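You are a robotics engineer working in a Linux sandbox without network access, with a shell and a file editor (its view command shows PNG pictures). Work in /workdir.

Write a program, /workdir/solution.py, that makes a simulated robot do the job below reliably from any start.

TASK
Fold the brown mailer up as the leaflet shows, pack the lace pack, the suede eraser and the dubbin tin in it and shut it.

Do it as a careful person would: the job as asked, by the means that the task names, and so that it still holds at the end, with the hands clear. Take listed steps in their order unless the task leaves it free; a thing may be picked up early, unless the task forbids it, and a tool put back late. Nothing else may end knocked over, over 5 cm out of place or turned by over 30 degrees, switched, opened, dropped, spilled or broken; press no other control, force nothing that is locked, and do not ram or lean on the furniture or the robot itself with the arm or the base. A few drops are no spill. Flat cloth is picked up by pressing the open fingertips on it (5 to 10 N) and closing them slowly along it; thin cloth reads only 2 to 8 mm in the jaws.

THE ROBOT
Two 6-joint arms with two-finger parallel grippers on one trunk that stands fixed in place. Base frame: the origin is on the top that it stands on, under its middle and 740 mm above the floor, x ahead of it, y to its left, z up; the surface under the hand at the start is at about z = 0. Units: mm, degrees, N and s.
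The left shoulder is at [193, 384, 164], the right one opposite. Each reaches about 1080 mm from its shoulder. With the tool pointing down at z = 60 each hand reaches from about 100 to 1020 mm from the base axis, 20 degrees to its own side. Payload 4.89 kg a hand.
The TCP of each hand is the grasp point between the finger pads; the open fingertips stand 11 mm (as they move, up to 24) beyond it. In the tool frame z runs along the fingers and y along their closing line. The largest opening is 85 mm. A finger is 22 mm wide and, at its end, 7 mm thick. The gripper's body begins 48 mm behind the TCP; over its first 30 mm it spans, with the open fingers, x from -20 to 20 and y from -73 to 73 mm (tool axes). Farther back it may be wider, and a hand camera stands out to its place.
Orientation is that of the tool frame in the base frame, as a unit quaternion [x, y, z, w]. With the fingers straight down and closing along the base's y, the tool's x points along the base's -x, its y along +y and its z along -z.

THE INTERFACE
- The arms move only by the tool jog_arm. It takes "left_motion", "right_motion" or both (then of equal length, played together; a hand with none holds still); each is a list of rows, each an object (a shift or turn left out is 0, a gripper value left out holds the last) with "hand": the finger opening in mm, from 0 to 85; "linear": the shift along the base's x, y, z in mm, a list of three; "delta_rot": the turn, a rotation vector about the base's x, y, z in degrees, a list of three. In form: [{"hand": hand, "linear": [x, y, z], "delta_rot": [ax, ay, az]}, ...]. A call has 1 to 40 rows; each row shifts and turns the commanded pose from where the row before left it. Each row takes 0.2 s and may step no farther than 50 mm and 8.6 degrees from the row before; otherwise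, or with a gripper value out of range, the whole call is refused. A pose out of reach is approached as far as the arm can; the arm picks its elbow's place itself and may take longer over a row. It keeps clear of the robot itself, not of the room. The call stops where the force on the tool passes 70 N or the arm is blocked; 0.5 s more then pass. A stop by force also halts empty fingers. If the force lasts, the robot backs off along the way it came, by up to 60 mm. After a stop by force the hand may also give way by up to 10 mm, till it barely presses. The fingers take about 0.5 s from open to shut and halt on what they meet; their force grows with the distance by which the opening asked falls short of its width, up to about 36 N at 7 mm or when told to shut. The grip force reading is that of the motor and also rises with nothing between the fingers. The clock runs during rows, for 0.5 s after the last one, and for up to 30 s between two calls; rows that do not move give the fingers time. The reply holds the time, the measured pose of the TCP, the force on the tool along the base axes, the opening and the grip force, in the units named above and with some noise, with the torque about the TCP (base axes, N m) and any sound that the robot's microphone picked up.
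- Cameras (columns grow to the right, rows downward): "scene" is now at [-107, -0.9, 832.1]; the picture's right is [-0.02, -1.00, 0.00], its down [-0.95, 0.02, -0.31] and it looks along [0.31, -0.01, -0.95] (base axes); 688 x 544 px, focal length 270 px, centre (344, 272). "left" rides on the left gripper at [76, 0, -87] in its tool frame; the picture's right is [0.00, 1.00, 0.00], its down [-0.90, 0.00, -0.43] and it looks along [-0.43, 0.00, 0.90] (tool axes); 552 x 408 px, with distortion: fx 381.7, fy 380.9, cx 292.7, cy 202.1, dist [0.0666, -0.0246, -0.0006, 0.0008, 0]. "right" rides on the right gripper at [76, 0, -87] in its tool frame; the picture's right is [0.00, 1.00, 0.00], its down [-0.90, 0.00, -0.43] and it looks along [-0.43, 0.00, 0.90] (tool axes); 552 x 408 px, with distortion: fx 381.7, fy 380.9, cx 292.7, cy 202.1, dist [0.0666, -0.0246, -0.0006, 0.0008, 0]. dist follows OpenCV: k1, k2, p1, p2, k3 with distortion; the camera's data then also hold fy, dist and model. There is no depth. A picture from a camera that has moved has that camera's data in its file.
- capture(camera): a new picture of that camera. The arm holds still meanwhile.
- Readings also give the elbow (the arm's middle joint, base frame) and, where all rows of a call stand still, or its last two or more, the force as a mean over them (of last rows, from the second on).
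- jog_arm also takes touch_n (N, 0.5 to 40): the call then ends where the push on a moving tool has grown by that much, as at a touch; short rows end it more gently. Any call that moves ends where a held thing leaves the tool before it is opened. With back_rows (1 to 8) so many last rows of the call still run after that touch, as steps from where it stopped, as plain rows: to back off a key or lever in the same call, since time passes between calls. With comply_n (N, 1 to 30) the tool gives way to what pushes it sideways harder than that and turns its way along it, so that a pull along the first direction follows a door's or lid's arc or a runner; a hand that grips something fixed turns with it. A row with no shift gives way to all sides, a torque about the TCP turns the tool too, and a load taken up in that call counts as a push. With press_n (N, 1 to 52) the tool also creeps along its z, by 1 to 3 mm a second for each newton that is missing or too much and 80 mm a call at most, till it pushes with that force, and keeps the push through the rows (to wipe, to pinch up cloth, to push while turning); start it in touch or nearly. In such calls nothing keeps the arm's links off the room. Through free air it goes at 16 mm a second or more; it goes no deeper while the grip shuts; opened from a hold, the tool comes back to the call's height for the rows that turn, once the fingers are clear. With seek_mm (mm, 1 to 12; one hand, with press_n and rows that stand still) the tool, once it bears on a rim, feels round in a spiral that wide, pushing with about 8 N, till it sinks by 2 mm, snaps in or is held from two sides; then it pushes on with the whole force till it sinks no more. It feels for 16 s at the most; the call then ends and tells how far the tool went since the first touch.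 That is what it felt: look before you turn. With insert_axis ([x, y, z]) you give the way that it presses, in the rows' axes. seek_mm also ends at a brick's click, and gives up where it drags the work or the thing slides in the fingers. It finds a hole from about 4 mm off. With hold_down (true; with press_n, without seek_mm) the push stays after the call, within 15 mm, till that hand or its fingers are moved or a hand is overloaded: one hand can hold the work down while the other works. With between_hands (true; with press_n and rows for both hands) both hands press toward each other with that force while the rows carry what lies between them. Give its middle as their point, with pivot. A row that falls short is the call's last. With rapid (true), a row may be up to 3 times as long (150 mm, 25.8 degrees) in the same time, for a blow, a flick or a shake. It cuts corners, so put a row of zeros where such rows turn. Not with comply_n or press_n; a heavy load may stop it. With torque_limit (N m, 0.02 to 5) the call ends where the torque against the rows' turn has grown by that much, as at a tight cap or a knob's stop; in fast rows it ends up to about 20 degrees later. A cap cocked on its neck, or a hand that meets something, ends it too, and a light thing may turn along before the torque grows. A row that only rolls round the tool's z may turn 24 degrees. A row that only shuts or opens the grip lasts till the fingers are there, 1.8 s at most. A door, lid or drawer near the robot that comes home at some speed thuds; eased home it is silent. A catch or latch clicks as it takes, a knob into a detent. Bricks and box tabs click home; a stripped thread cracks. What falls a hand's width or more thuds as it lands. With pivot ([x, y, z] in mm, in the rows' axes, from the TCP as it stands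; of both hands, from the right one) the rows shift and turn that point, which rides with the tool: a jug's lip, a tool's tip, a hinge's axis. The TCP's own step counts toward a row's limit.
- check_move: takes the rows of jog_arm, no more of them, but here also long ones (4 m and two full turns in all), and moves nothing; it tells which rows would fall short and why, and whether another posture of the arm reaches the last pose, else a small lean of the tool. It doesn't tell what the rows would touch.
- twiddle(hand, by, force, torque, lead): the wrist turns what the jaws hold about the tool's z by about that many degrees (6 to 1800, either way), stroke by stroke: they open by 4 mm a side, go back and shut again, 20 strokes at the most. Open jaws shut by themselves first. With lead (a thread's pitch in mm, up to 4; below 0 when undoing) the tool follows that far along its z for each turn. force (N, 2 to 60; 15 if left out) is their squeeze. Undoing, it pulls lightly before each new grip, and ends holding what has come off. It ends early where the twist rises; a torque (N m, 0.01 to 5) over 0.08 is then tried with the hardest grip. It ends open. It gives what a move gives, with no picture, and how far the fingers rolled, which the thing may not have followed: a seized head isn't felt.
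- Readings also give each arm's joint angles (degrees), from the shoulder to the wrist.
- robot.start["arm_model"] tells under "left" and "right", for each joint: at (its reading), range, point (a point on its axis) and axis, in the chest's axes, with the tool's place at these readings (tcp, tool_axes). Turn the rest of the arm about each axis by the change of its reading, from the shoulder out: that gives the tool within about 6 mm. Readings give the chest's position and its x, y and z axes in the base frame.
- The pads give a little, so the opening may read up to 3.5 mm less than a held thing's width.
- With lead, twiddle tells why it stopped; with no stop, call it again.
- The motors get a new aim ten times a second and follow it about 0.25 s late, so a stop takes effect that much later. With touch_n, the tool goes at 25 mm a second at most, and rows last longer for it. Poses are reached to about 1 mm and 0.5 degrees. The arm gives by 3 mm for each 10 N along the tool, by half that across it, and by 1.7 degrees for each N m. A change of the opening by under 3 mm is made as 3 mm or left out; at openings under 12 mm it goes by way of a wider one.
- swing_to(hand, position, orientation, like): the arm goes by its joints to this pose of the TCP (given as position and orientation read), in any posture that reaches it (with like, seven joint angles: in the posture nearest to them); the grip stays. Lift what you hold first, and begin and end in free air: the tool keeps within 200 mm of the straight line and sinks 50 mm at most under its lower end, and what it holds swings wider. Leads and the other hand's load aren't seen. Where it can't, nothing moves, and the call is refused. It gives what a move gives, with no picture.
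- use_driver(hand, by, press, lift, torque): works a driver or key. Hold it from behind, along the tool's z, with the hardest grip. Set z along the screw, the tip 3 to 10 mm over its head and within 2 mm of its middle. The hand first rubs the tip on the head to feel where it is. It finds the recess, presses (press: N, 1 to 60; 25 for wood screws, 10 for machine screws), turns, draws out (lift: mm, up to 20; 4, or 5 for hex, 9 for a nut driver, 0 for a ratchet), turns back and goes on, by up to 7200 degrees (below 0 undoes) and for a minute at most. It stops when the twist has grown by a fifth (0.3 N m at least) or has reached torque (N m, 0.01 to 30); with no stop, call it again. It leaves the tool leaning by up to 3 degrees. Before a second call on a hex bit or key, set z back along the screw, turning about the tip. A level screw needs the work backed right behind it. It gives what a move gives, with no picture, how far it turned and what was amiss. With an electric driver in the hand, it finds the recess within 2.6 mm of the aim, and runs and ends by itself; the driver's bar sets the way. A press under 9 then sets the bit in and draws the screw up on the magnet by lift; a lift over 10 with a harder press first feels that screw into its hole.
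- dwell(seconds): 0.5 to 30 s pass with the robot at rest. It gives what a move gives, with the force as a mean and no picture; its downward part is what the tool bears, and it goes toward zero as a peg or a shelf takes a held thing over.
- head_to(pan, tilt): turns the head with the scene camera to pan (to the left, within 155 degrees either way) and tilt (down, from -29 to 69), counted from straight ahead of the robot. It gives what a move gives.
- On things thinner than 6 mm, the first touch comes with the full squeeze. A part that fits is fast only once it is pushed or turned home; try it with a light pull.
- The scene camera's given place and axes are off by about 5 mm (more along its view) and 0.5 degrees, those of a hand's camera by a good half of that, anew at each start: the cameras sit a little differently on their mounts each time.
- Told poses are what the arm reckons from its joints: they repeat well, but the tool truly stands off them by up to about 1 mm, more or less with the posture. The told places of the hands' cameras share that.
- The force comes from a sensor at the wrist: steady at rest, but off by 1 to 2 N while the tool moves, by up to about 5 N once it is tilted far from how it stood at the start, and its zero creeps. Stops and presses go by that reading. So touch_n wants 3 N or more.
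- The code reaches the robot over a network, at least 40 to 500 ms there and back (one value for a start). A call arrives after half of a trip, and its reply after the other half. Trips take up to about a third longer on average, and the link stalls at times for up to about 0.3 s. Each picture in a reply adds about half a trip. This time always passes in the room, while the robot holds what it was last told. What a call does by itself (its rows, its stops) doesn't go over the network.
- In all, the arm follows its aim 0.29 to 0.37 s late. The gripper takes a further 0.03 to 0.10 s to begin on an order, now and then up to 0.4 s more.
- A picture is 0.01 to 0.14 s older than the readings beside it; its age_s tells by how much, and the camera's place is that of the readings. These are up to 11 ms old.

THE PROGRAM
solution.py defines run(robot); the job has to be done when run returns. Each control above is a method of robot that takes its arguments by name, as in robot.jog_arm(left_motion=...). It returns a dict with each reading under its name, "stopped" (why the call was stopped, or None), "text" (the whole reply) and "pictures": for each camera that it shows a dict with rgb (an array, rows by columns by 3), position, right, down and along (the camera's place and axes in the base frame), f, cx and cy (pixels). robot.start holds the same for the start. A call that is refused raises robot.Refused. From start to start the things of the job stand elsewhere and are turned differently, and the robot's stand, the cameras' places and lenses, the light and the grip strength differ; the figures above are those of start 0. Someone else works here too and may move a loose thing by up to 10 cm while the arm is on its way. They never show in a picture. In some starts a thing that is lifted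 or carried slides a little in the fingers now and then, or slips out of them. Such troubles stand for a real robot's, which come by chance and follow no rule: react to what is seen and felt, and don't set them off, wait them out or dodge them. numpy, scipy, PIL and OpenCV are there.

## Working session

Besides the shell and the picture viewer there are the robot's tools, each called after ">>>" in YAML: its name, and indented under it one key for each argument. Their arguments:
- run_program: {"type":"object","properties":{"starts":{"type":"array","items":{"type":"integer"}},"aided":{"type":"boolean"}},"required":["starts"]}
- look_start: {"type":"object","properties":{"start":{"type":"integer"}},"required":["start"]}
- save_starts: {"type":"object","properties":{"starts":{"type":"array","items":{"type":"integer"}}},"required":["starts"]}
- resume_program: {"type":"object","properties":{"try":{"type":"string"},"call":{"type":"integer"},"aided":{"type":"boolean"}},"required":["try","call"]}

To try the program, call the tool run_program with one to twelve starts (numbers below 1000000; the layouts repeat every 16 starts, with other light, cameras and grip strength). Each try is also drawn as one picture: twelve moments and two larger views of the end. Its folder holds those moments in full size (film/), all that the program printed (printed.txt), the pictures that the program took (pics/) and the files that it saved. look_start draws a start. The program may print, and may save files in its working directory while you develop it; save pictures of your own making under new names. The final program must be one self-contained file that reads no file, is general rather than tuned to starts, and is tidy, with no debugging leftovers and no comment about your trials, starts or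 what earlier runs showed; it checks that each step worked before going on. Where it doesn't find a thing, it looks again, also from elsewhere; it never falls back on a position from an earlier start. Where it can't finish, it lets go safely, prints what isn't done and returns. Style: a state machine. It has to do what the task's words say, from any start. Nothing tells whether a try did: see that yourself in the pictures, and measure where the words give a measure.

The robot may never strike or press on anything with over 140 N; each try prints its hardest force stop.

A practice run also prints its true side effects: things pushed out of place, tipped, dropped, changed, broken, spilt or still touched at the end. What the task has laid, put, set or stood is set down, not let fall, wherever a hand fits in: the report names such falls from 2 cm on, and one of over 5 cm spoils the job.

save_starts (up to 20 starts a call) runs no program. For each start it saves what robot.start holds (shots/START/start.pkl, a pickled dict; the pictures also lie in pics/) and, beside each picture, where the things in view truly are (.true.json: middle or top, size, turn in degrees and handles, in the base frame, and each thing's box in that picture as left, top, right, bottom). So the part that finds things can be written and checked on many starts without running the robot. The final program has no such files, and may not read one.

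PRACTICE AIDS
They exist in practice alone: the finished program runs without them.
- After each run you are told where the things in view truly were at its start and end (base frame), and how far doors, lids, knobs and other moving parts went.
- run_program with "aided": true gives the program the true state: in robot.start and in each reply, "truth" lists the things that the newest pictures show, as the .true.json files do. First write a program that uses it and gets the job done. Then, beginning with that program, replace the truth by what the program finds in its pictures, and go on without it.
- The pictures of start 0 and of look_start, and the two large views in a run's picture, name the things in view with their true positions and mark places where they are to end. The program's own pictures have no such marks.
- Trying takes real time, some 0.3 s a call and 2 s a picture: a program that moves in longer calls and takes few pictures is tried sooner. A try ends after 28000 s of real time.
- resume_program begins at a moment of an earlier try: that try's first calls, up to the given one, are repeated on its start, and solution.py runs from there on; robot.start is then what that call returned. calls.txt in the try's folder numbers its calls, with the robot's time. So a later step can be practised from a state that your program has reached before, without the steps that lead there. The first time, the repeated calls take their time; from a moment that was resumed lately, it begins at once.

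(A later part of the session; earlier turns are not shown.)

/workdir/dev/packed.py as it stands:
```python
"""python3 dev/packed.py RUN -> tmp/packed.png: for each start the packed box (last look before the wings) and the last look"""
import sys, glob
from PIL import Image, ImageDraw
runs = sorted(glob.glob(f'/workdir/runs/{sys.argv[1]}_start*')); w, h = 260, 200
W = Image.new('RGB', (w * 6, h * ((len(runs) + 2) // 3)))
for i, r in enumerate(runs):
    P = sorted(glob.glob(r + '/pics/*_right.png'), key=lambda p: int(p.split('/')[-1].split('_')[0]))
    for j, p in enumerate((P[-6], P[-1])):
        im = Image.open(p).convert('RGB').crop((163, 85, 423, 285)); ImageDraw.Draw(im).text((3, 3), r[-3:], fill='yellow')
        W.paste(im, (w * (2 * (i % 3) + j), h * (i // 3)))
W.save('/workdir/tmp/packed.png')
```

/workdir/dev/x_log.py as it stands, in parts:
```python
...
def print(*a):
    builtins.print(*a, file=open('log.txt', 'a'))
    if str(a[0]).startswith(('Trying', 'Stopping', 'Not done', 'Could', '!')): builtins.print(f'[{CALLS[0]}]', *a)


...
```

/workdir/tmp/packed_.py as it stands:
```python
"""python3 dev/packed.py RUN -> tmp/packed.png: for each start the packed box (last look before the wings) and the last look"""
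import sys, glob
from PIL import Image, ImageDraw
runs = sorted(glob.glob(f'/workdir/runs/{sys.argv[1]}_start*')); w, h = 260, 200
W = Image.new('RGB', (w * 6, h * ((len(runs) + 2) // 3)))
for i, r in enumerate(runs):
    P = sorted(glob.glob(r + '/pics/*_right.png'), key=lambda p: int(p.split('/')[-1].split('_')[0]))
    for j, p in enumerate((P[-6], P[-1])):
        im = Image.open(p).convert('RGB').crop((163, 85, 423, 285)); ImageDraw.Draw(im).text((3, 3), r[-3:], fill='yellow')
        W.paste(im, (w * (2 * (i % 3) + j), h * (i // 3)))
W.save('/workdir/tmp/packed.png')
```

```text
truly, parts that move: door lever turns from 0 (shut) to 40 (open) degrees: -0 at the start, -0 to -0 on the way, -0 at the end; brown mailer tuck flap turns from 90 (shut) to 0 (open) degrees: -0 at the start, -0.7 to 117.2 on the way, 88.2 at the end; brown mailer right lid wing turns from 90 (shut) to 0 (open) degrees: 0 at the start, 0 to 172 on the way, 89.6 at the end; brown mailer lid turns from 90 (shut) to 0 (open) degrees: -0 at the start, -16.4 to 91.5 on the way, 91.5 at the end; brown mailer right back ear turns from 90 (shut) to 0 (open) degrees: 0 at the start, -34.2 to 163.6 on the way, 89.5 at the end; brown mailer left lid wing turns from 90 (shut) to 0 (open) degrees: 0 at the start, 0 to 172 on the way, 89.9 at the end; brown mailer back wall turns from 90 (shut) to 0 (open) degrees: -0 at the start, -0 to 150.4 on the way, 91 at the end; brown mailer right outer wall turns from 90 (shut) to 0 (open) degrees: -0 at the start, -0 to 90.3 on the way, 89.6 at the end

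start 244: the program ran to its end; ended at 1347 s after 465 calls; force stops 0; side effects: none; picture: runs/078_start244/film.png
truly, at the start (base frame, mm): brown mailer middle [137.0, -126.0, 2.0], turned -79.0 degrees; lace pack middle [193.0, 256.0, 12.0], turned -91.0 degrees; brown mailer inside top [141.0, -126.0, 3.0], turned -79.0 degrees; suede eraser middle [137.0, 255.0, 12.0], turned -86.0 degrees; mailer leaflet middle [600.0, -42.0, 133.0], turned -95.0 degrees; brown mailer tuck flap middle [392.0, -76.0, 2.0], turned to -0.0 degrees (shut 90.0, open 0.0); brown mailer left lid wing middle [289.0, 10.0, 2.0], turned to 0.0 degrees (shut 90.0, open 0.0); brown mailer lid middle [310.0, -92.0, 2.0], turned to -0.0 degrees (shut 90.0, open 0.0); door middle [664.0, 950.0, 259.0], turned to 0.0 degrees (shut 0.0, open 100.0); brown mailer right lid wing middle [329.0, -195.0, 2.0], turned to 0.0 degrees (shut 90.0, open 0.0); brown mailer left back ear middle [202.0, -4.0, 2.0], turned to 0.0 degrees (shut 90.0, open 0.0); brown mailer back wall middle [224.0, -109.0, 2.0], turned to -0.0 degrees (shut 90.0, open 0.0); orange t-shirt middle [351.0, 300.0, 30.0], its own corners (two of the hem, then the upper outer ends) [[274.0, 321.0, 2.0], [340.0, 271.0, 4.0], [339.0, 214.0, 1.0], [296.0, 389.0, 1.0]], the middle of its top edge [450.0, 275.0, 9.0], 18% lying open
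truly, at the end (base frame, mm): orange t-shirt middle [351.0, 300.0, 30.0], its own corners (two of the hem, then the upper outer ends) [[274.0, 321.0, 2.0], [340.0, 271.0, 4.0], [339.0, 214.0, 1.0], [296.0, 389.0, 1.0]], the middle of its top edge [450.0, 275.0, 9.0], 18% lying open; brown mailer left wall top middle [306.0, 67.0, 77.0], turned to 89.0 degrees (shut 90.0, open 0.0); brown mailer left outer wall middle [305.0, 70.0, 39.0], turned to 89.6 degrees (shut 90.0, open 0.0); brown mailer left inner wall middle [306.0, 63.0, 40.0], turned to 90.5 degrees (shut 90.0, open 0.0); yellow t-shirt middle [317.0, -507.0, 30.0], its own corners (two of the hem, then the upper outer ends) [[283.0, -579.0, 2.0], [343.0, -523.0, 4.0], [399.0, -533.0, 1.0], [220.0, -545.0, 1.0]], the middle of its top edge [359.0, -414.0, 9.0], 18% lying open; brown mailer right wall top middle [330.0, -102.0, 77.0], turned to 88.4 degrees (shut 90.0, open 0.0); brown mailer lid middle [318.0, -18.0, 74.0], turned to 91.5 degrees (shut 90.0, open 0.0); brown mailer right outer wall middle [330.0, -105.0, 39.0], turned to 89.6 degrees (shut 90.0, open 0.0); brown mailer right lid wing middle [331.0, -93.0, 47.0], turned to 91.1 degrees (shut 90.0, open 0.0); brown mailer back wall middle [368.0, -11.0, 39.0], turned to 91.0 degrees (shut 90.0, open 0.0); goods tray middle [126.0, 255.0, 6.0], turned -89.0 degrees; brown mailer tuck flap middle [269.0, -25.0, 38.0], turned to 88.2 degrees (shut 90.0, open 0.0); brown mailer front wall middle [266.0, -25.0, 39.0], turned to 89.3 degrees (shut 90.0, open 0.0); folded blue t-shirt middle [571.0, -503.0, 31.0], turned -89.0 degrees; folded teal t-shirt middle [579.0, -498.0, 10.0], turned -91.0 degrees; mailer leaflet middle [600.0, -42.0, 133.0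], turned -95.0 degrees
truly, parts that move: brown mailer tuck flap turns from 90 (shut) to 0 (open) degrees: -0 at the start, -0.4 to 119.9 on the way, 88.2 at the end; brown mailer left lid wing turns from 90 (shut) to 0 (open) degrees: 0 at the start, 0 to 172 on the way, 90.8 at the end; brown mailer lid turns from 90 (shut) to 0 (open) degrees: -0 at the start, -15.5 to 91.5 on the way, 91.5 at the end; door turns from 0 (shut) to 100 (open) degrees: 0 at the start, 0 to 0 on the way, 0 at the end; brown mailer right lid wing turns from 90 (shut) to 0 (open) degrees: 0 at the start, 0 to 172 on the way, 91.1 at the end; brown mailer left back ear turns from 90 (shut) to 0 (open) degrees: 0 at the start, -37.2 to 90 on the way, 89.5 at the end; brown mailer back wall turns from 90 (shut) to 0 (open) degrees: -0 at the start, -0 to 150.7 on the way, 91 at the end; brown mailer right back ear turns from 90 (shut) to 0 (open) degrees: 0 at the start, -37.2 to 164.4 on the way, 89.5 at the end

start 245: the program ran to its end; ended at 1240 s after 476 calls; force stops 0; side effects: none; picture: runs/078_start245/film.png
truly, at the start (base frame, mm): brown mailer middle [149.0, -125.0, 2.0], turned -92.0 degrees; lace pack middle [188.0, 251.0, 12.0], turned -84.0 degrees; brown mailer inside top [153.0, -125.0, 3.0], turned -92.0 degrees; suede eraser middle [133.0, 243.0, 12.0], turned -79.0 degrees; dubbin tin middle [65.0, 233.0, 13.0], turned -82.0 degrees; mailer leaflet middle [586.0, -92.0, 133.0], turned -86.0 degrees; orange t-shirt middle [351.0, 300.0, 30.0], its own corners (two of the hem, then the upper outer ends) [[274.0, 321.0, 2.0], [340.0, 271.0, 4.0], [339.0, 214.0, 1.0], [296.0, 389.0, 1.0]], the middle of its top edge [450.0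, 275.0, 9.0], 18% lying open; brown mailer tuck flap middle [409.0, -133.0, 2.0], turned to -0.0 degrees (shut 90.0, open 0.0); brown mailer left lid wing middle [327.0, -25.0, 2.0], turned to 0.0 degrees (shut 90.0, open 0.0); brown mailer lid middle [325.0, -130.0, 2.0], turned to -0.0 degrees (shut 90.0, open 0.0); brown mailer left back ear middle [240.0, -20.0, 2.0], turned to 0.0 degrees (shut 90.0, open 0.0); brown mailer back wall middle [238.0, -127.0, 2.0], turned to -0.0 degrees (shut 90.0, open 0.0); brown mailer right lid wing middle [321.0, -235.0, 2.0], turned to 0.0 degrees (shut 90.0, open 0.0)
truly, at the end (base frame, mm): orange t-shirt middle [351.0, 300.0, 30.0], its own corners (two of the hem, then the upper outer ends) [[274.0, 321.0, 2.0], [340.0, 271.0, 4.0], [339.0, 214.0, 1.0], [296.0, 389.0, 1.0]], the middle of its top edge [450.0, 275.0, 9.0], 18% lying open; brown mailer left wall top middle [309.0, 66.0, 77.0], turned to 88.1 degrees (shut 90.0, open 0.0); brown mailer left outer wall middle [309.0, 69.0, 39.0], turned to 89.6 degrees (shut 90.0, open 0.0); brown mailer left inner wall middle [309.0, 62.0, 40.0], turned to 91.3 degrees (shut 90.0, open 0.0); yellow t-shirt middle [317.0, -507.0, 30.0], its own corners (two of the hem, then the upper outer ends) [[283.0, -579.0, 2.0], [343.0, -523.0, 4.0], [399.0, -533.0, 1.0], [220.0, -545.0, 1.0]], the middle of its top edge [359.0, -414.0, 9.0], 18% lying open; brown mailer right wall top middle [330.0, -103.0, 77.0], turned to 89.9 degrees (shut 90.0, open 0.0); brown mailer lid middle [320.0, -18.0, 74.0], turned to 91.5 degrees (shut 90.0, open 0.0); brown mailer right outer wall middle [330.0, -106.0, 39.0], turned to 89.6 degrees (shut 90.0, open 0.0); brown mailer right lid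 wing middle [332.0, -95.0, 47.0], turned to 89.6 degrees (shut 90.0, open 0.0); goods tray middle [121.0, 242.0, 6.0], turned -82.0 degrees; brown mailer tuck flap middle [271.0, -25.0, 38.0], turned to 88.2 degrees (shut 90.0, open 0.0); brown mailer front wall middle [268.0, -25.0, 39.0], turned to 89.3 degrees (shut 90.0, open 0.0); folded blue t-shirt middle [571.0, -503.0, 31.0], turned -89.0 degrees; mailer leaflet middle [586.0, -92.0, 133.0], turned -86.0 degrees; folded teal t-shirt middle [579.0, -498.0, 10.0], turned -91.0 degrees
truly, parts that move: brown mailer tuck flap turns from 90 (shut) to 0 (open) degrees: -0 at the start, -0.6 to 118.7 on the way, 88.2 at the end; brown mailer left lid wing turns from 90 (shut) to 0 (open) degrees: 0 at the start, 0 to 172 on the way, 90 at the end; brown mailer lid turns from 90 (shut) to 0 (open) degrees: -0 at the start, -16.8 to 91.5 on the way, 91.5 at the end; brown mailer left back ear turns from 90 (shut) to 0 (open) degrees: 0 at the start, -32.1 to 90 on the way, 89.5 at the end; brown mailer back wall turns from 90 (shut) to 0 (open) degrees: -0 at the start, -0 to 150.1 on the way, 91 at the end; brown mailer right lid wing turns from 90 (shut) to 0 (open) degrees: 0 at the start, 0 to 172 on the way, 89.6 at the end; brown mailer left outer wall turns from 90 (shut) to 0 (open) degrees: -0 at the start, -0.2 to 90.3 on the way, 89.6 at the end; brown mailer left wall top turns from 90 (shut) to 0 (open) degrees: 0 at the start, -0.1 to 99.4 on the way, 88.1 at the end

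start 246: the program ran to its end; ended at 1271 s after 489 calls; force stops 0; side effects: none; picture: runs/078_start246/film.png
truly, at the start (base frame, mm): brown mailer middle [167.0, -70.0, 2.0], turned -126.0 degrees; lace pack middle [173.0, 254.0, 12.0], turned -86.0 degrees; brown mailer inside top [171.0, -73.0, 3.0], turned -126.0 degrees; suede eraser middle [117.0, 248.0, 12.0], turned -81.0 degrees; dubbin tin middle [50.0, 241.0, 13.0], turned -84.0 degrees; door lever middle [664.0, 661.0, 281.0], turned to -0.0 degrees (shut 0.0, open 40.0); mailer leaflet middle [570.0, -106.0, 133.0], turned -105.0 degrees; brown mailer left lid wing middle [371.0, -87.0, 2.0], turned to 0.0 degrees (shut 90.0, open 0.0); brown mailer left back ear middle [301.0, -34.0, 2.0], turned to 0.0 degrees (shut 90.0, open 0.0); brown mailer left inner wall middle [288.0, 98.0, 2.0], turned to 0.0 degrees (shut 90.0, open 0.0); brown mailer left wall top middle [264.0, 65.0, 2.0], turned to 0.0 degrees (shut 90.0, open 0.0); brown mailer left outer wall middle [241.0, 32.0, 2.0], turned to -0.0 degrees (shut 90.0, open 0.0); orange t-shirt middle [351.0, 300.0, 30.0], its own corners (two of the hem, then the upper outer ends) [[274.0, 321.0, 2.0], [340.0, 271.0, 4.0], [339.0, 214.0, 1.0], [296.0, 389.0, 1.0]], the middle of its top edge [450.0, 275.0, 9.0], 18% lying open; brown mailer lid middle [311.0, -173.0, 2.0], turned to -0.0 degrees (shut 90.0, open 0.0); brown mailer tuck flap middle [379.0, -222.0, 2.0], turned to -0.0 degrees (shut 90.0, open 0.0); brown mailer back wall middle [240.0, -122.0, 2.0], turned to -0.0 degrees (shut 90.0, open 0.0)
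truly, at the end (base frame, mm): orange t-shirt middle [351.0, 300.0, 30.0], its own corners (two of the hem, then the upper outer ends) [[274.0, 321.0, 2.0], [340.0, 271.0, 4.0], [339.0, 214.0, 1.0], [296.0, 389.0, 1.0]], the middle of its top edge [450.0, 275.0, 9.0], 18% lying open; brown mailer left wall top middle [305.0, 64.0, 77.0], turned to 90.4 degrees (shut 90.0, open 0.0); yellow t-shirt middle [317.0, -507.0, 30.0], its own corners (two of the hem, then the upper outer ends) [[283.0, -579.0, 2.0], [343.0, -523.0, 4.0], [399.0, -533.0, 1.0], [220.0, -545.0, 1.0]], the middle of its top edge [359.0, -414.0, 9.0], 18% lying open; brown mailer right wall top middle [327.0, -105.0, 77.0], turned to 90.2 degrees (shut 90.0, open 0.0); brown mailer lid middle [316.0, -21.0, 74.0], turned to 91.5 degrees (shut 90.0, open 0.0); brown mailer right outer wall middle [327.0, -108.0, 39.0], turned to 89.6 degrees (shut 90.0, open 0.0); brown mailer right lid wing middle [328.0, -97.0, 47.0], turned to 89.4 degrees (shut 90.0, open 0.0); mailer leaflet middle [570.0, -106.0, 133.0], turned -105.0 degrees; brown mailer tuck flap middle [267.0, -27.0, 38.0], turned to 88.2 degrees (shut 90.0, open 0.0); brown mailer front wall middle [264.0, -27.0, 39.0], turned to 89.3 degrees (shut 90.0, open 0.0); folded blue t-shirt middle [571.0, -503.0, 31.0], turned -89.0 degrees; goods tray middle [106.0, 247.0, 6.0], turned -84.0 degrees; folded teal t-shirt middle [579.0, -498.0, 10.0], turned -91.0 degrees
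truly, parts that move: door lever turns from 0 (shut) to 40 (open) degrees: -0 at the start, -0 to -0 on the way, -0 at the end; brown mailer left lid wing turns from 90 (shut) to 0 (open) degrees: 0 at the start, 0 to 172 on the way, 90.1 at the end; brown mailer left back ear turns from 90 (shut) to 0 (open) degrees: 0 at the start, -32.5 to 90 on the way, 89.5 at the end; brown mailer left inner wall turns from 90 (shut) to 0 (open) degrees: 0 at the start, -0.1 to 108.6 on the way, 89 at the end; brown mailer left wall top turns from 90 (shut) to 0 (open) degrees: 0 at the start, -0.1 to 99.4 on the way, 90.4 at the end; brown mailer left outer wall turns from 90 (shut) to 0 (open) degrees: -0 at the start, -0.2 to 90.3 on the way, 89.6 at the end; brown mailer lid turns from 90 (shut) to 0 (open) degrees: -0 at the start, -16.6 to 91.5 on the way, 91.5 at the end; brown mailer tuck flap turns from 90 (shut) to 0 (open) degrees: -0 at the start, -0.9 to 117.7 on the way, 88.2 at the end

start 247: the program ran to its end; ended at 1229 s after 491 calls; force stops 0; side effects: none; picture: runs/078_start247/film.png
truly, at the start (base frame, mm): brown mailer middle [109.0, -130.0, 2.0], turned -95.0 degrees; lace pack middle [161.0, 284.0, 12.0], turned -90.0 degrees; brown mailer inside top [113.0, -130.0, 3.0], turned -95.0 degrees; suede eraser middle [105.0, 282.0, 12.0], turned -85.0 degrees; dubbin tin middle [37.0, 280.0, 13.0], turned -88.0 degrees; brown mailer left lid wing middle [292.0, -41.0, 2.0], turned to 0.0 degrees (shut 90.0, open 0.0); mailer leaflet middle [600.0, -126.0, 133.0], turned -92.0 degrees; door middle [664.0, 950.0, 259.0], turned to 0.0 degrees (shut 0.0, open 100.0); brown mailer left back ear middle [205.0, -30.0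, 2.0], turned to 0.0 degrees (shut 90.0, open 0.0); brown mailer tuck flap middle [368.0, -152.0, 2.0], turned to -0.0 degrees (shut 90.0, open 0.0); brown mailer lid middle [285.0, -145.0, 2.0], turned to -0.0 degrees (shut 90.0, open 0.0); orange t-shirt middle [351.0, 300.0, 30.0], its own corners (two of the hem, then the upper outer ends) [[274.0, 321.0, 2.0], [340.0, 271.0, 4.0], [339.0, 214.0, 1.0], [296.0, 389.0, 1.0]], the middle of its top edge [450.0, 275.0, 9.0], 18% lying open; brown mailer left inner wall middle [127.0, 76.0, 2.0], turned to 0.0 degrees (shut 90.0, open 0.0); brown mailer back wall middle [198.0, -137.0, 2.0], turned to -0.0 degrees (shut 90.0, open 0.0); brown mailer left wall top middle [123.0, 36.0, 2.0], turned to 0.0 degrees (shut 90.0, open 0.0); brown mailer left outer wall middle [120.0, -4.0, 2.0], turned to -0.0 degrees (shut 90.0, open 0.0)
truly, at the end (base frame, mm): orange t-shirt middle [351.0, 300.0, 30.0], its own corners (two of the hem, then the upper outer ends) [[274.0, 321.0, 2.0], [340.0, 271.0, 4.0], [339.0, 214.0, 1.0], [296.0, 389.0, 1.0]], the middle of its top edge [450.0, 275.0, 9.0], 18% lying open; brown mailer left wall top middle [309.0, 63.0, 77.0], turned to 90.2 degrees (shut 90.0, open 0.0); brown mailer left lid wing middle [313.0, 55.0, 47.0], turned to 89.5 degrees (shut 90.0, open 0.0); brown mailer left outer wall middle [309.0, 66.0, 39.0], turned to 89.6 degrees (shut 90.0, open 0.0); yellow t-shirt middle [317.0, -507.0, 30.0], its own corners (two of the hem, then the upper outer ends) [[283.0, -579.0, 2.0], [343.0, -523.0, 4.0], [399.0, -533.0, 1.0], [220.0, -545.0, 1.0]], the middle of its top edge [359.0, -414.0, 9.0], 18% lying open; brown mailer right wall top middle [328.0, -107.0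, 77.0], turned to 88.9 degrees (shut 90.0, open 0.0); brown mailer lid middle [319.0, -22.0, 74.0], turned to 91.5 degrees (shut 90.0, open 0.0); brown mailer right outer wall middle [328.0, -110.0, 39.0], turned to 89.6 degrees (shut 90.0, open 0.0); brown mailer right lid wing middle [330.0, -99.0, 47.0], turned to 89.4 degrees (shut 90.0, open 0.0); brown mailer right inner wall middle [328.0, -103.0, 40.0], turned to 90.5 degrees (shut 90.0, open 0.0); brown mailer back wall middle [369.0, -16.0, 39.0], turned to 91.0 degrees (shut 90.0, open 0.0); brown mailer tuck flap middle [270.0, -27.0, 38.0], turned to 88.2 degrees (shut 90.0, open 0.0); brown mailer front wall middle [267.0, -28.0, 39.0], turned to 89.3 degrees (shut 90.0, open 0.0); folded blue t-shirt middle [571.0, -503.0, 31.0], turned -89.0 degrees; mailer leaflet middle [600.0, -126.0, 133.0], turned -92.0 degrees; goods tray middle [92.0, 282.0, 6.0], turned -88.0 degrees
truly, parts that move: brown mailer left lid wing turns from 90 (shut) to 0 (open) degrees: 0 at the start, 0 to 172 on the way, 89.5 at the end; door turns from 0 (shut) to 100 (open) degrees: 0 at the start, 0 to 0 on the way, 0 at the end; brown mailer left back ear turns from 90 (shut) to 0 (open) degrees: 0 at the start, -28.9 to 90 on the way, 89.5 at the end; brown mailer tuck flap turns from 90 (shut) to 0 (open) degrees: -0 at the start, -1.6 to 119.4 on the way, 88.2 at the end; brown mailer lid turns from 90 (shut) to 0 (open) degrees: -0 at the start, -15.3 to 91.5 on the way, 91.5 at the end; brown mailer left inner wall turns from 90 (shut) to 0 (open) degrees: 0 at the start, -0.1 to 100.3 on the way, 89.3 at the end; brown mailer back wall turns from 90 (shut) to 0 (open) degrees: -0 at the start, -0 to 149.5 on the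 way, 91 at the end; brown mailer left wall top turns from 90 (shut) to 0 (open) degrees: 0 at the start, 0 to 99.2 on the way, 90.2 at the end
```

```bash
cd /workdir && cmp solution.py final2.py && echo same && python3 tmp/packed_.py 078 && ls runs | tail -15 && ls runs/078_start237 && wc -l solution.py
```

```text
same
077_start229
077_start231
077_start233
078_start236
078_start237
078_start238
078_start239
078_start240
078_start241
078_start242
078_start243
078_start244
078_start245
078_start246
078_start247
calls.txt
film
film.png
pics
printed.txt
solution.py
1338 solution.py
```

View /workdir/tmp/packed.png

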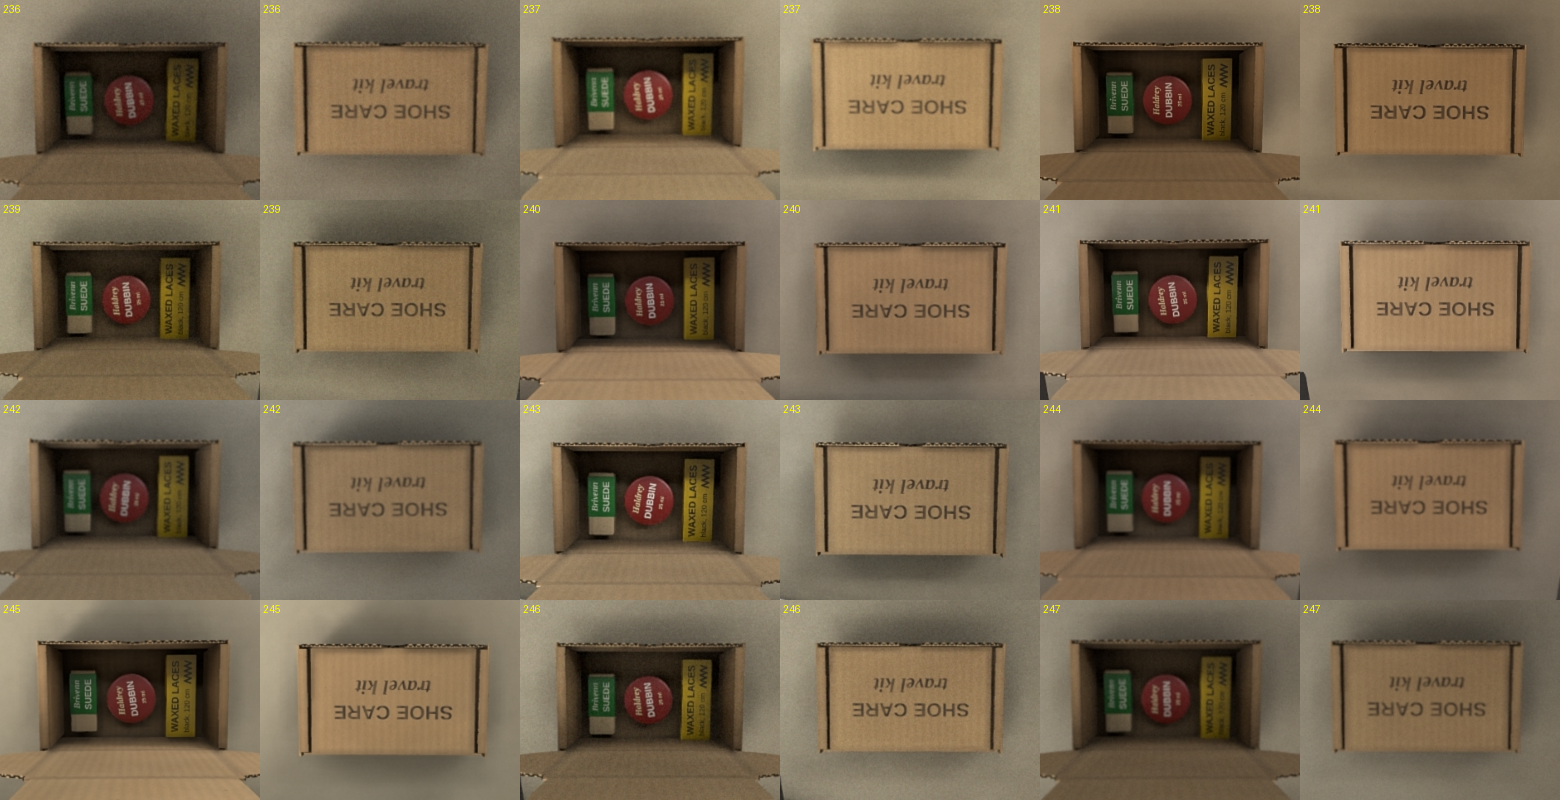

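```bash
cd /workdir && ls runs/078_start237/pics | grep png | tr '\n' ' '; echo; ls runs/078_start237/film; cat runs/078_start237/printed.txt | head -40; head -60 runs/078_start237/calls.txt | cut -c1-160
```

```text
000_left.png 000_right.png 000_scene.png 002_right.png 005_right.png 008_right.png 010_right.png 019_right.png 053_right.png 066_right.png 084_right.png 114_right.png 125_right.png 154_right.png 177_right.png 205_right.png 230_right.png 242_right.png 273_right.png 293_right.png 307_right.png 342_right.png 354_right.png 357_right.png 360_right.png 362_right.png 369_right.png 379_right.png 382_right.png 385_right.png 387_right.png 394_right.png 405_right.png 408_right.png 411_right.png 413_right.png 420_right.png 430_right.png 446_right.png 462_right.png 483_right.png 504_right.png 511_right.png 
00_0s.png
01_41s.png
02_88s.png
03_144s.png
04_210s.png
05_295s.png
06_417s.png
07_575s.png
08_750s.png
09_927s.png
10_1088s.png
11_1217s.png
1 2.2 s jog_arm
2 2.5 s capture
3 7.2 s jog_arm
4 7.4 s capture
5 13.3 s jog_arm
6 13.7 s capture
7 18.0 s jog_arm
8 18.3 s capture
9 19.9 s jog_arm
10 21.7 s jog_arm
11 23.2 s jog_arm
12 24.6 s jog_arm
13 28.8 s jog_arm
14 30.6 s jog_arm
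15 30.9 s capture
16 34.9 s jog_arm
17 36.1 s jog_arm
18 37.2 s jog_arm
19 41.4 s jog_arm
20 45.3 s jog_arm
21 47.5 s jog_arm
22 50.5 s jog_arm
23 54.8 s jog_arm
24 58.4 s jog_arm
25 59.5 s jog_arm
26 64.7 s jog_arm
27 66.2 s jog_arm
28 75.2 s jog_arm
29 82.2 s jog_arm
30 84.4 s jog_arm
31 85.8 s jog_arm
32 87.1 s jog_arm
33 88.5 s jog_arm
34 90.6 s jog_arm
35 92.3 s jog_arm
36 93.7 s jog_arm
37 96.0 s jog_arm
38 99.0 s jog_arm
39 99.3 s capture
40 104.3 s jog_arm
41 108.7 s jog_arm
42 111.9 s jog_arm
43 116.8 s jog_arm
44 118.5 s jog_arm
45 120.8 s jog_arm
46 124.6 s jog_arm
47 125.8 s jog_arm
48 126.1 s capture
49 131.3 s jog_arm
50 135.4 s jog_arm
51 139.1 s jog_arm
52 141.3 s jog_arm
53 144.4 s jog_arm
54 146.0 s jog_arm
55 153.4 s jog_arm
56 155.0 s jog_arm
57 156.9 s jog_arm
58 159.5 s jog_arm
59 161.1 s jog_arm
60 163.4 s jog_arm
```

View /workdir/runs/078_start237/film.png

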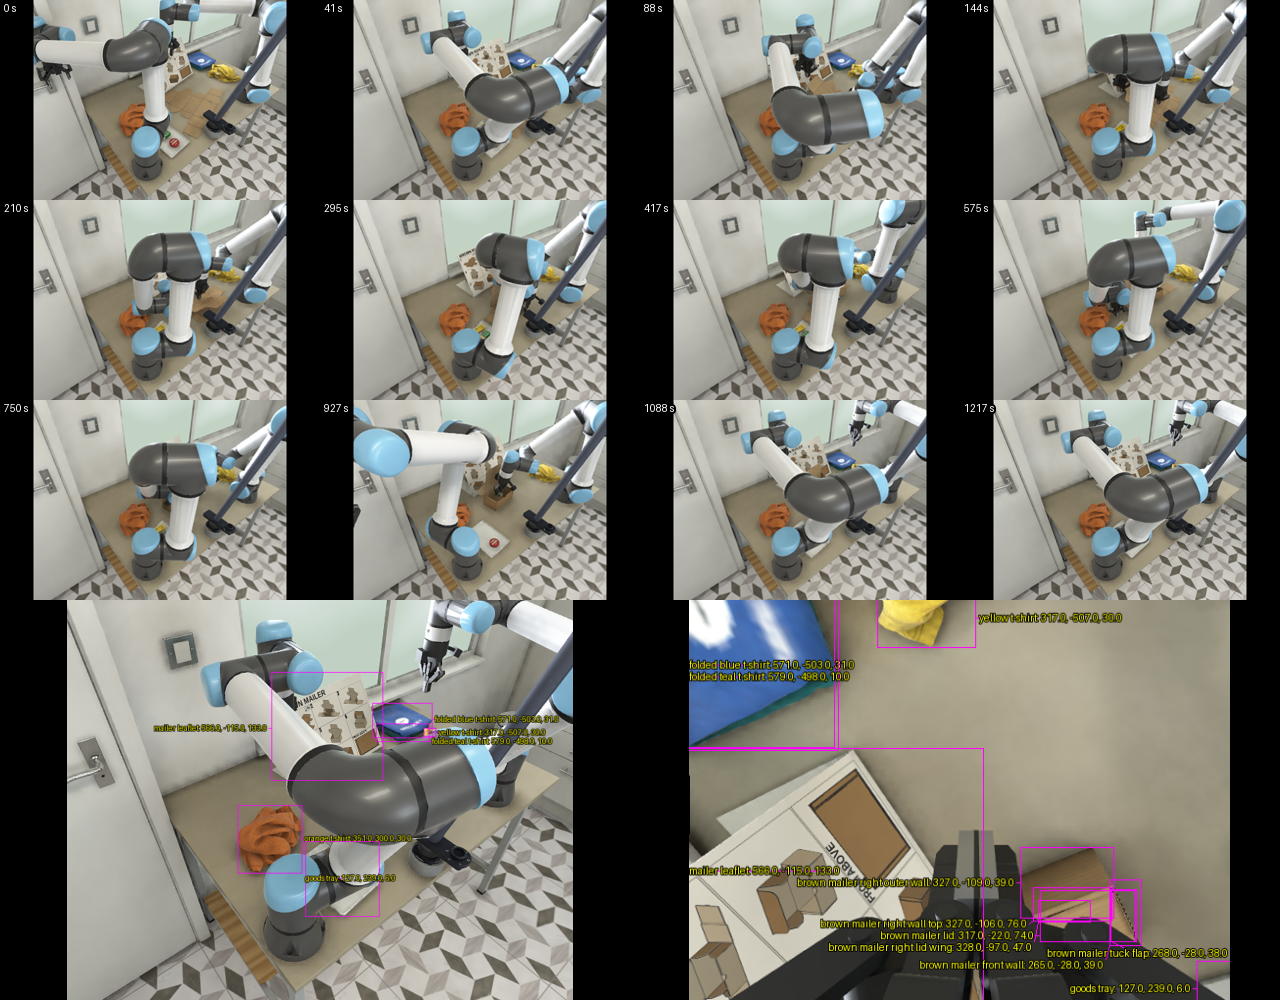

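```bash
cd /workdir && python3 - <<'E'
from PIL import Image
import glob
fs=sorted(glob.glob('runs/078_start237/film/*.png'))
print([Image.open(f).size for f in fs][:2])
E
grep -n "^def \|^class \|^    def " solution.py | head -130
```

```text
[(640, 400), (640, 400)]
19:class Failed(Exception):
25:def vec(*values):
29:def unit(v):
33:def cosd(degrees):
37:def sind(degrees):
41:def spin(degrees):
46:def bearing(azimuth, tilt=90):
51:def fingertip(opening):
56:def between(knots, count):
61:class Pose(namedtuple('Pose', 'point axes offset opening')):
65:    def tcp(self):
68:    def shifted(self, shift):
71:    def backed(self, distance):
74:    def at_height(self, z):
77:    def opened(self, opening):
80:    def turned(self, centre, axis, degrees):
85:class Frame:
88:    def __init__(self, x, y, yaw, z=0.0, side=RIGHT):
93:    def mirrored(self, side):
96:    def point(self, u, v, z):
99:    def way(self, u, v, z):
102:    def local(self, point):
105:    def near(self, other, distance, degrees=180):
108:    def tool(self, tip, camera, lean=(0, 0), lead=0.0, opening=0.0):
118:    def against(self, spot, normal, camera, lean=(0, 0)):
129:class Link:
132:    def __init__(self, robot):
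135:    def call(self, control, **arguments):
144:class Hand:
147:    def __init__(self, link, side):
153:    def read(self, what):
156:    def measured(self, like):
161:    def raised(self, pose):
165:    def holds(self):
169:    def track(self, poses, step, turn):
182:    def rows(self, track):
188:    def jog(self, rows, **options):
191:    def move(self, *poses, step=44.0, turn=8.0, holding=False, **options):
209:    def fly(self, *poses, **options):
220:    def reach(self, *poses):
231:    def grip(self, opening):
237:    def pinch(self, pose, opening, approach=0):
243:    def withdraw(self):
252:    def park(self):
258:    def feel(self, pose, force=3.0, step=1.0, missed=None):
268:    def land(self, pose, force=3.0, above=12):
273:    def bear(self, force):
278:    def hold(self, pose, force):
283:    def drag(self, pose, shift, above=12):
289:    def catch_edge(self, pose, way, force):
333:def on_wall(end, angle, along, out=0.0):
338:def on_lid(lid, flap, along, out=0.0):
345:def within_reach(M, pose):
351:def floor_hold_pose(M):
355:def floor_drag_pose(M):
359:def panel_hold_pose(M):
363:def side_hold_pose(M):
367:def front_pinch_pose(M, u=50, lean=12):
371:def flap_pinch_pose(M, angle, u=0, lean=0):
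376:def chain_hook_pose(M, angle):
382:def back_push_pose(M, angle):
388:def front_hook_pose(M, angle, below=14):
393:def front_push_pose(M, angle):
398:def ear_spot(end, angle, along, height):
404:def back_ear_pose(M, angle):
409:def ear_tuck_pose(M, angle):
413:def front_ear_pose(M, angle):
417:def side_pose(M, u, z, lean, opening):
423:def wing_pose(M, angle):
429:def crease_pose(M, lid, flap):
434:def jaws_across(M, tip, finger, lean, opening):
440:def gather_pose(M, lid, flap, lean, opening):
444:def lid_pose(M, lid, behind, lean, opening):
448:def carry_pose(place, z, opening):
453:def packing_pose(B, u, v, z, opening):
459:def view_pose(eye, target, below):
471:def strip(length, near, far=None):
475:def block(along, across, up):
479:def mailer_panels():
518:def frame_of(shape):
522:def panel_frames(shape):
532:def mailer_solids(shape):
537:def stowage_fault(good, place):
544:def good_solids(good, shape):
555:class View:
558:    def __init__(self, picture, zoom=1.0):
571:    def camera(self, shape):
575:    def project(self, points, shape):
580:    def locate(self, pixel, z, shape):
586:    def outlines(self, solids, shape):
589:    def paint(self, solids, shape, shrink=1):
596:    def edges(self, solids, shape, reach):
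624:def sample(picture, pixels):
628:def marked(corners, marks):
633:class Fit:
636:    def __init__(self, model, views):
641:    def cover(self, shape):
646:    def place(self, shape, turns, reach):
659:    def bend(self, shape, crease, angles):
664:    def refine(self, shape, prior, spreads):
685:class Eye:
688:    def __init__(self, hand):
696:    def box(self):
699:    def expect(self, crease, angle):
702:    def expect_at(self, place):
705:    def settle(self, crease, angle):
711:    def view(self, zoom=1.0):
714:    def card_view(self, pose):
727:    def survey(self, stand):
745:    def look(self):
763:    def measure(self, view, free, loose, turn):
776:    def spot(self, good, view, base=4.0, play=1.0):
794:    def sight(self, good, view):
802:    def in_box(self, good):
810:    def find(self, good):
821:    def follow(self, good, place):
832:    def overhang(self, good):
842:def ear_angle(view, shape, ear):
846:    def ripple(angle):
860:class Job:
863:    def __init__(self, robot):
872:    def box(self):
875:    def folded(self, crease, least, side=0):
878:    def stowed(self, good):
883:    def tucked_in(self):
887:    def phases(self):
935:    def work(self, state):
950:    def clear(self):
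958:    def take_front(self, side, goal=None, **grip):
966:    def slide(self, side, goal, **grip):
```

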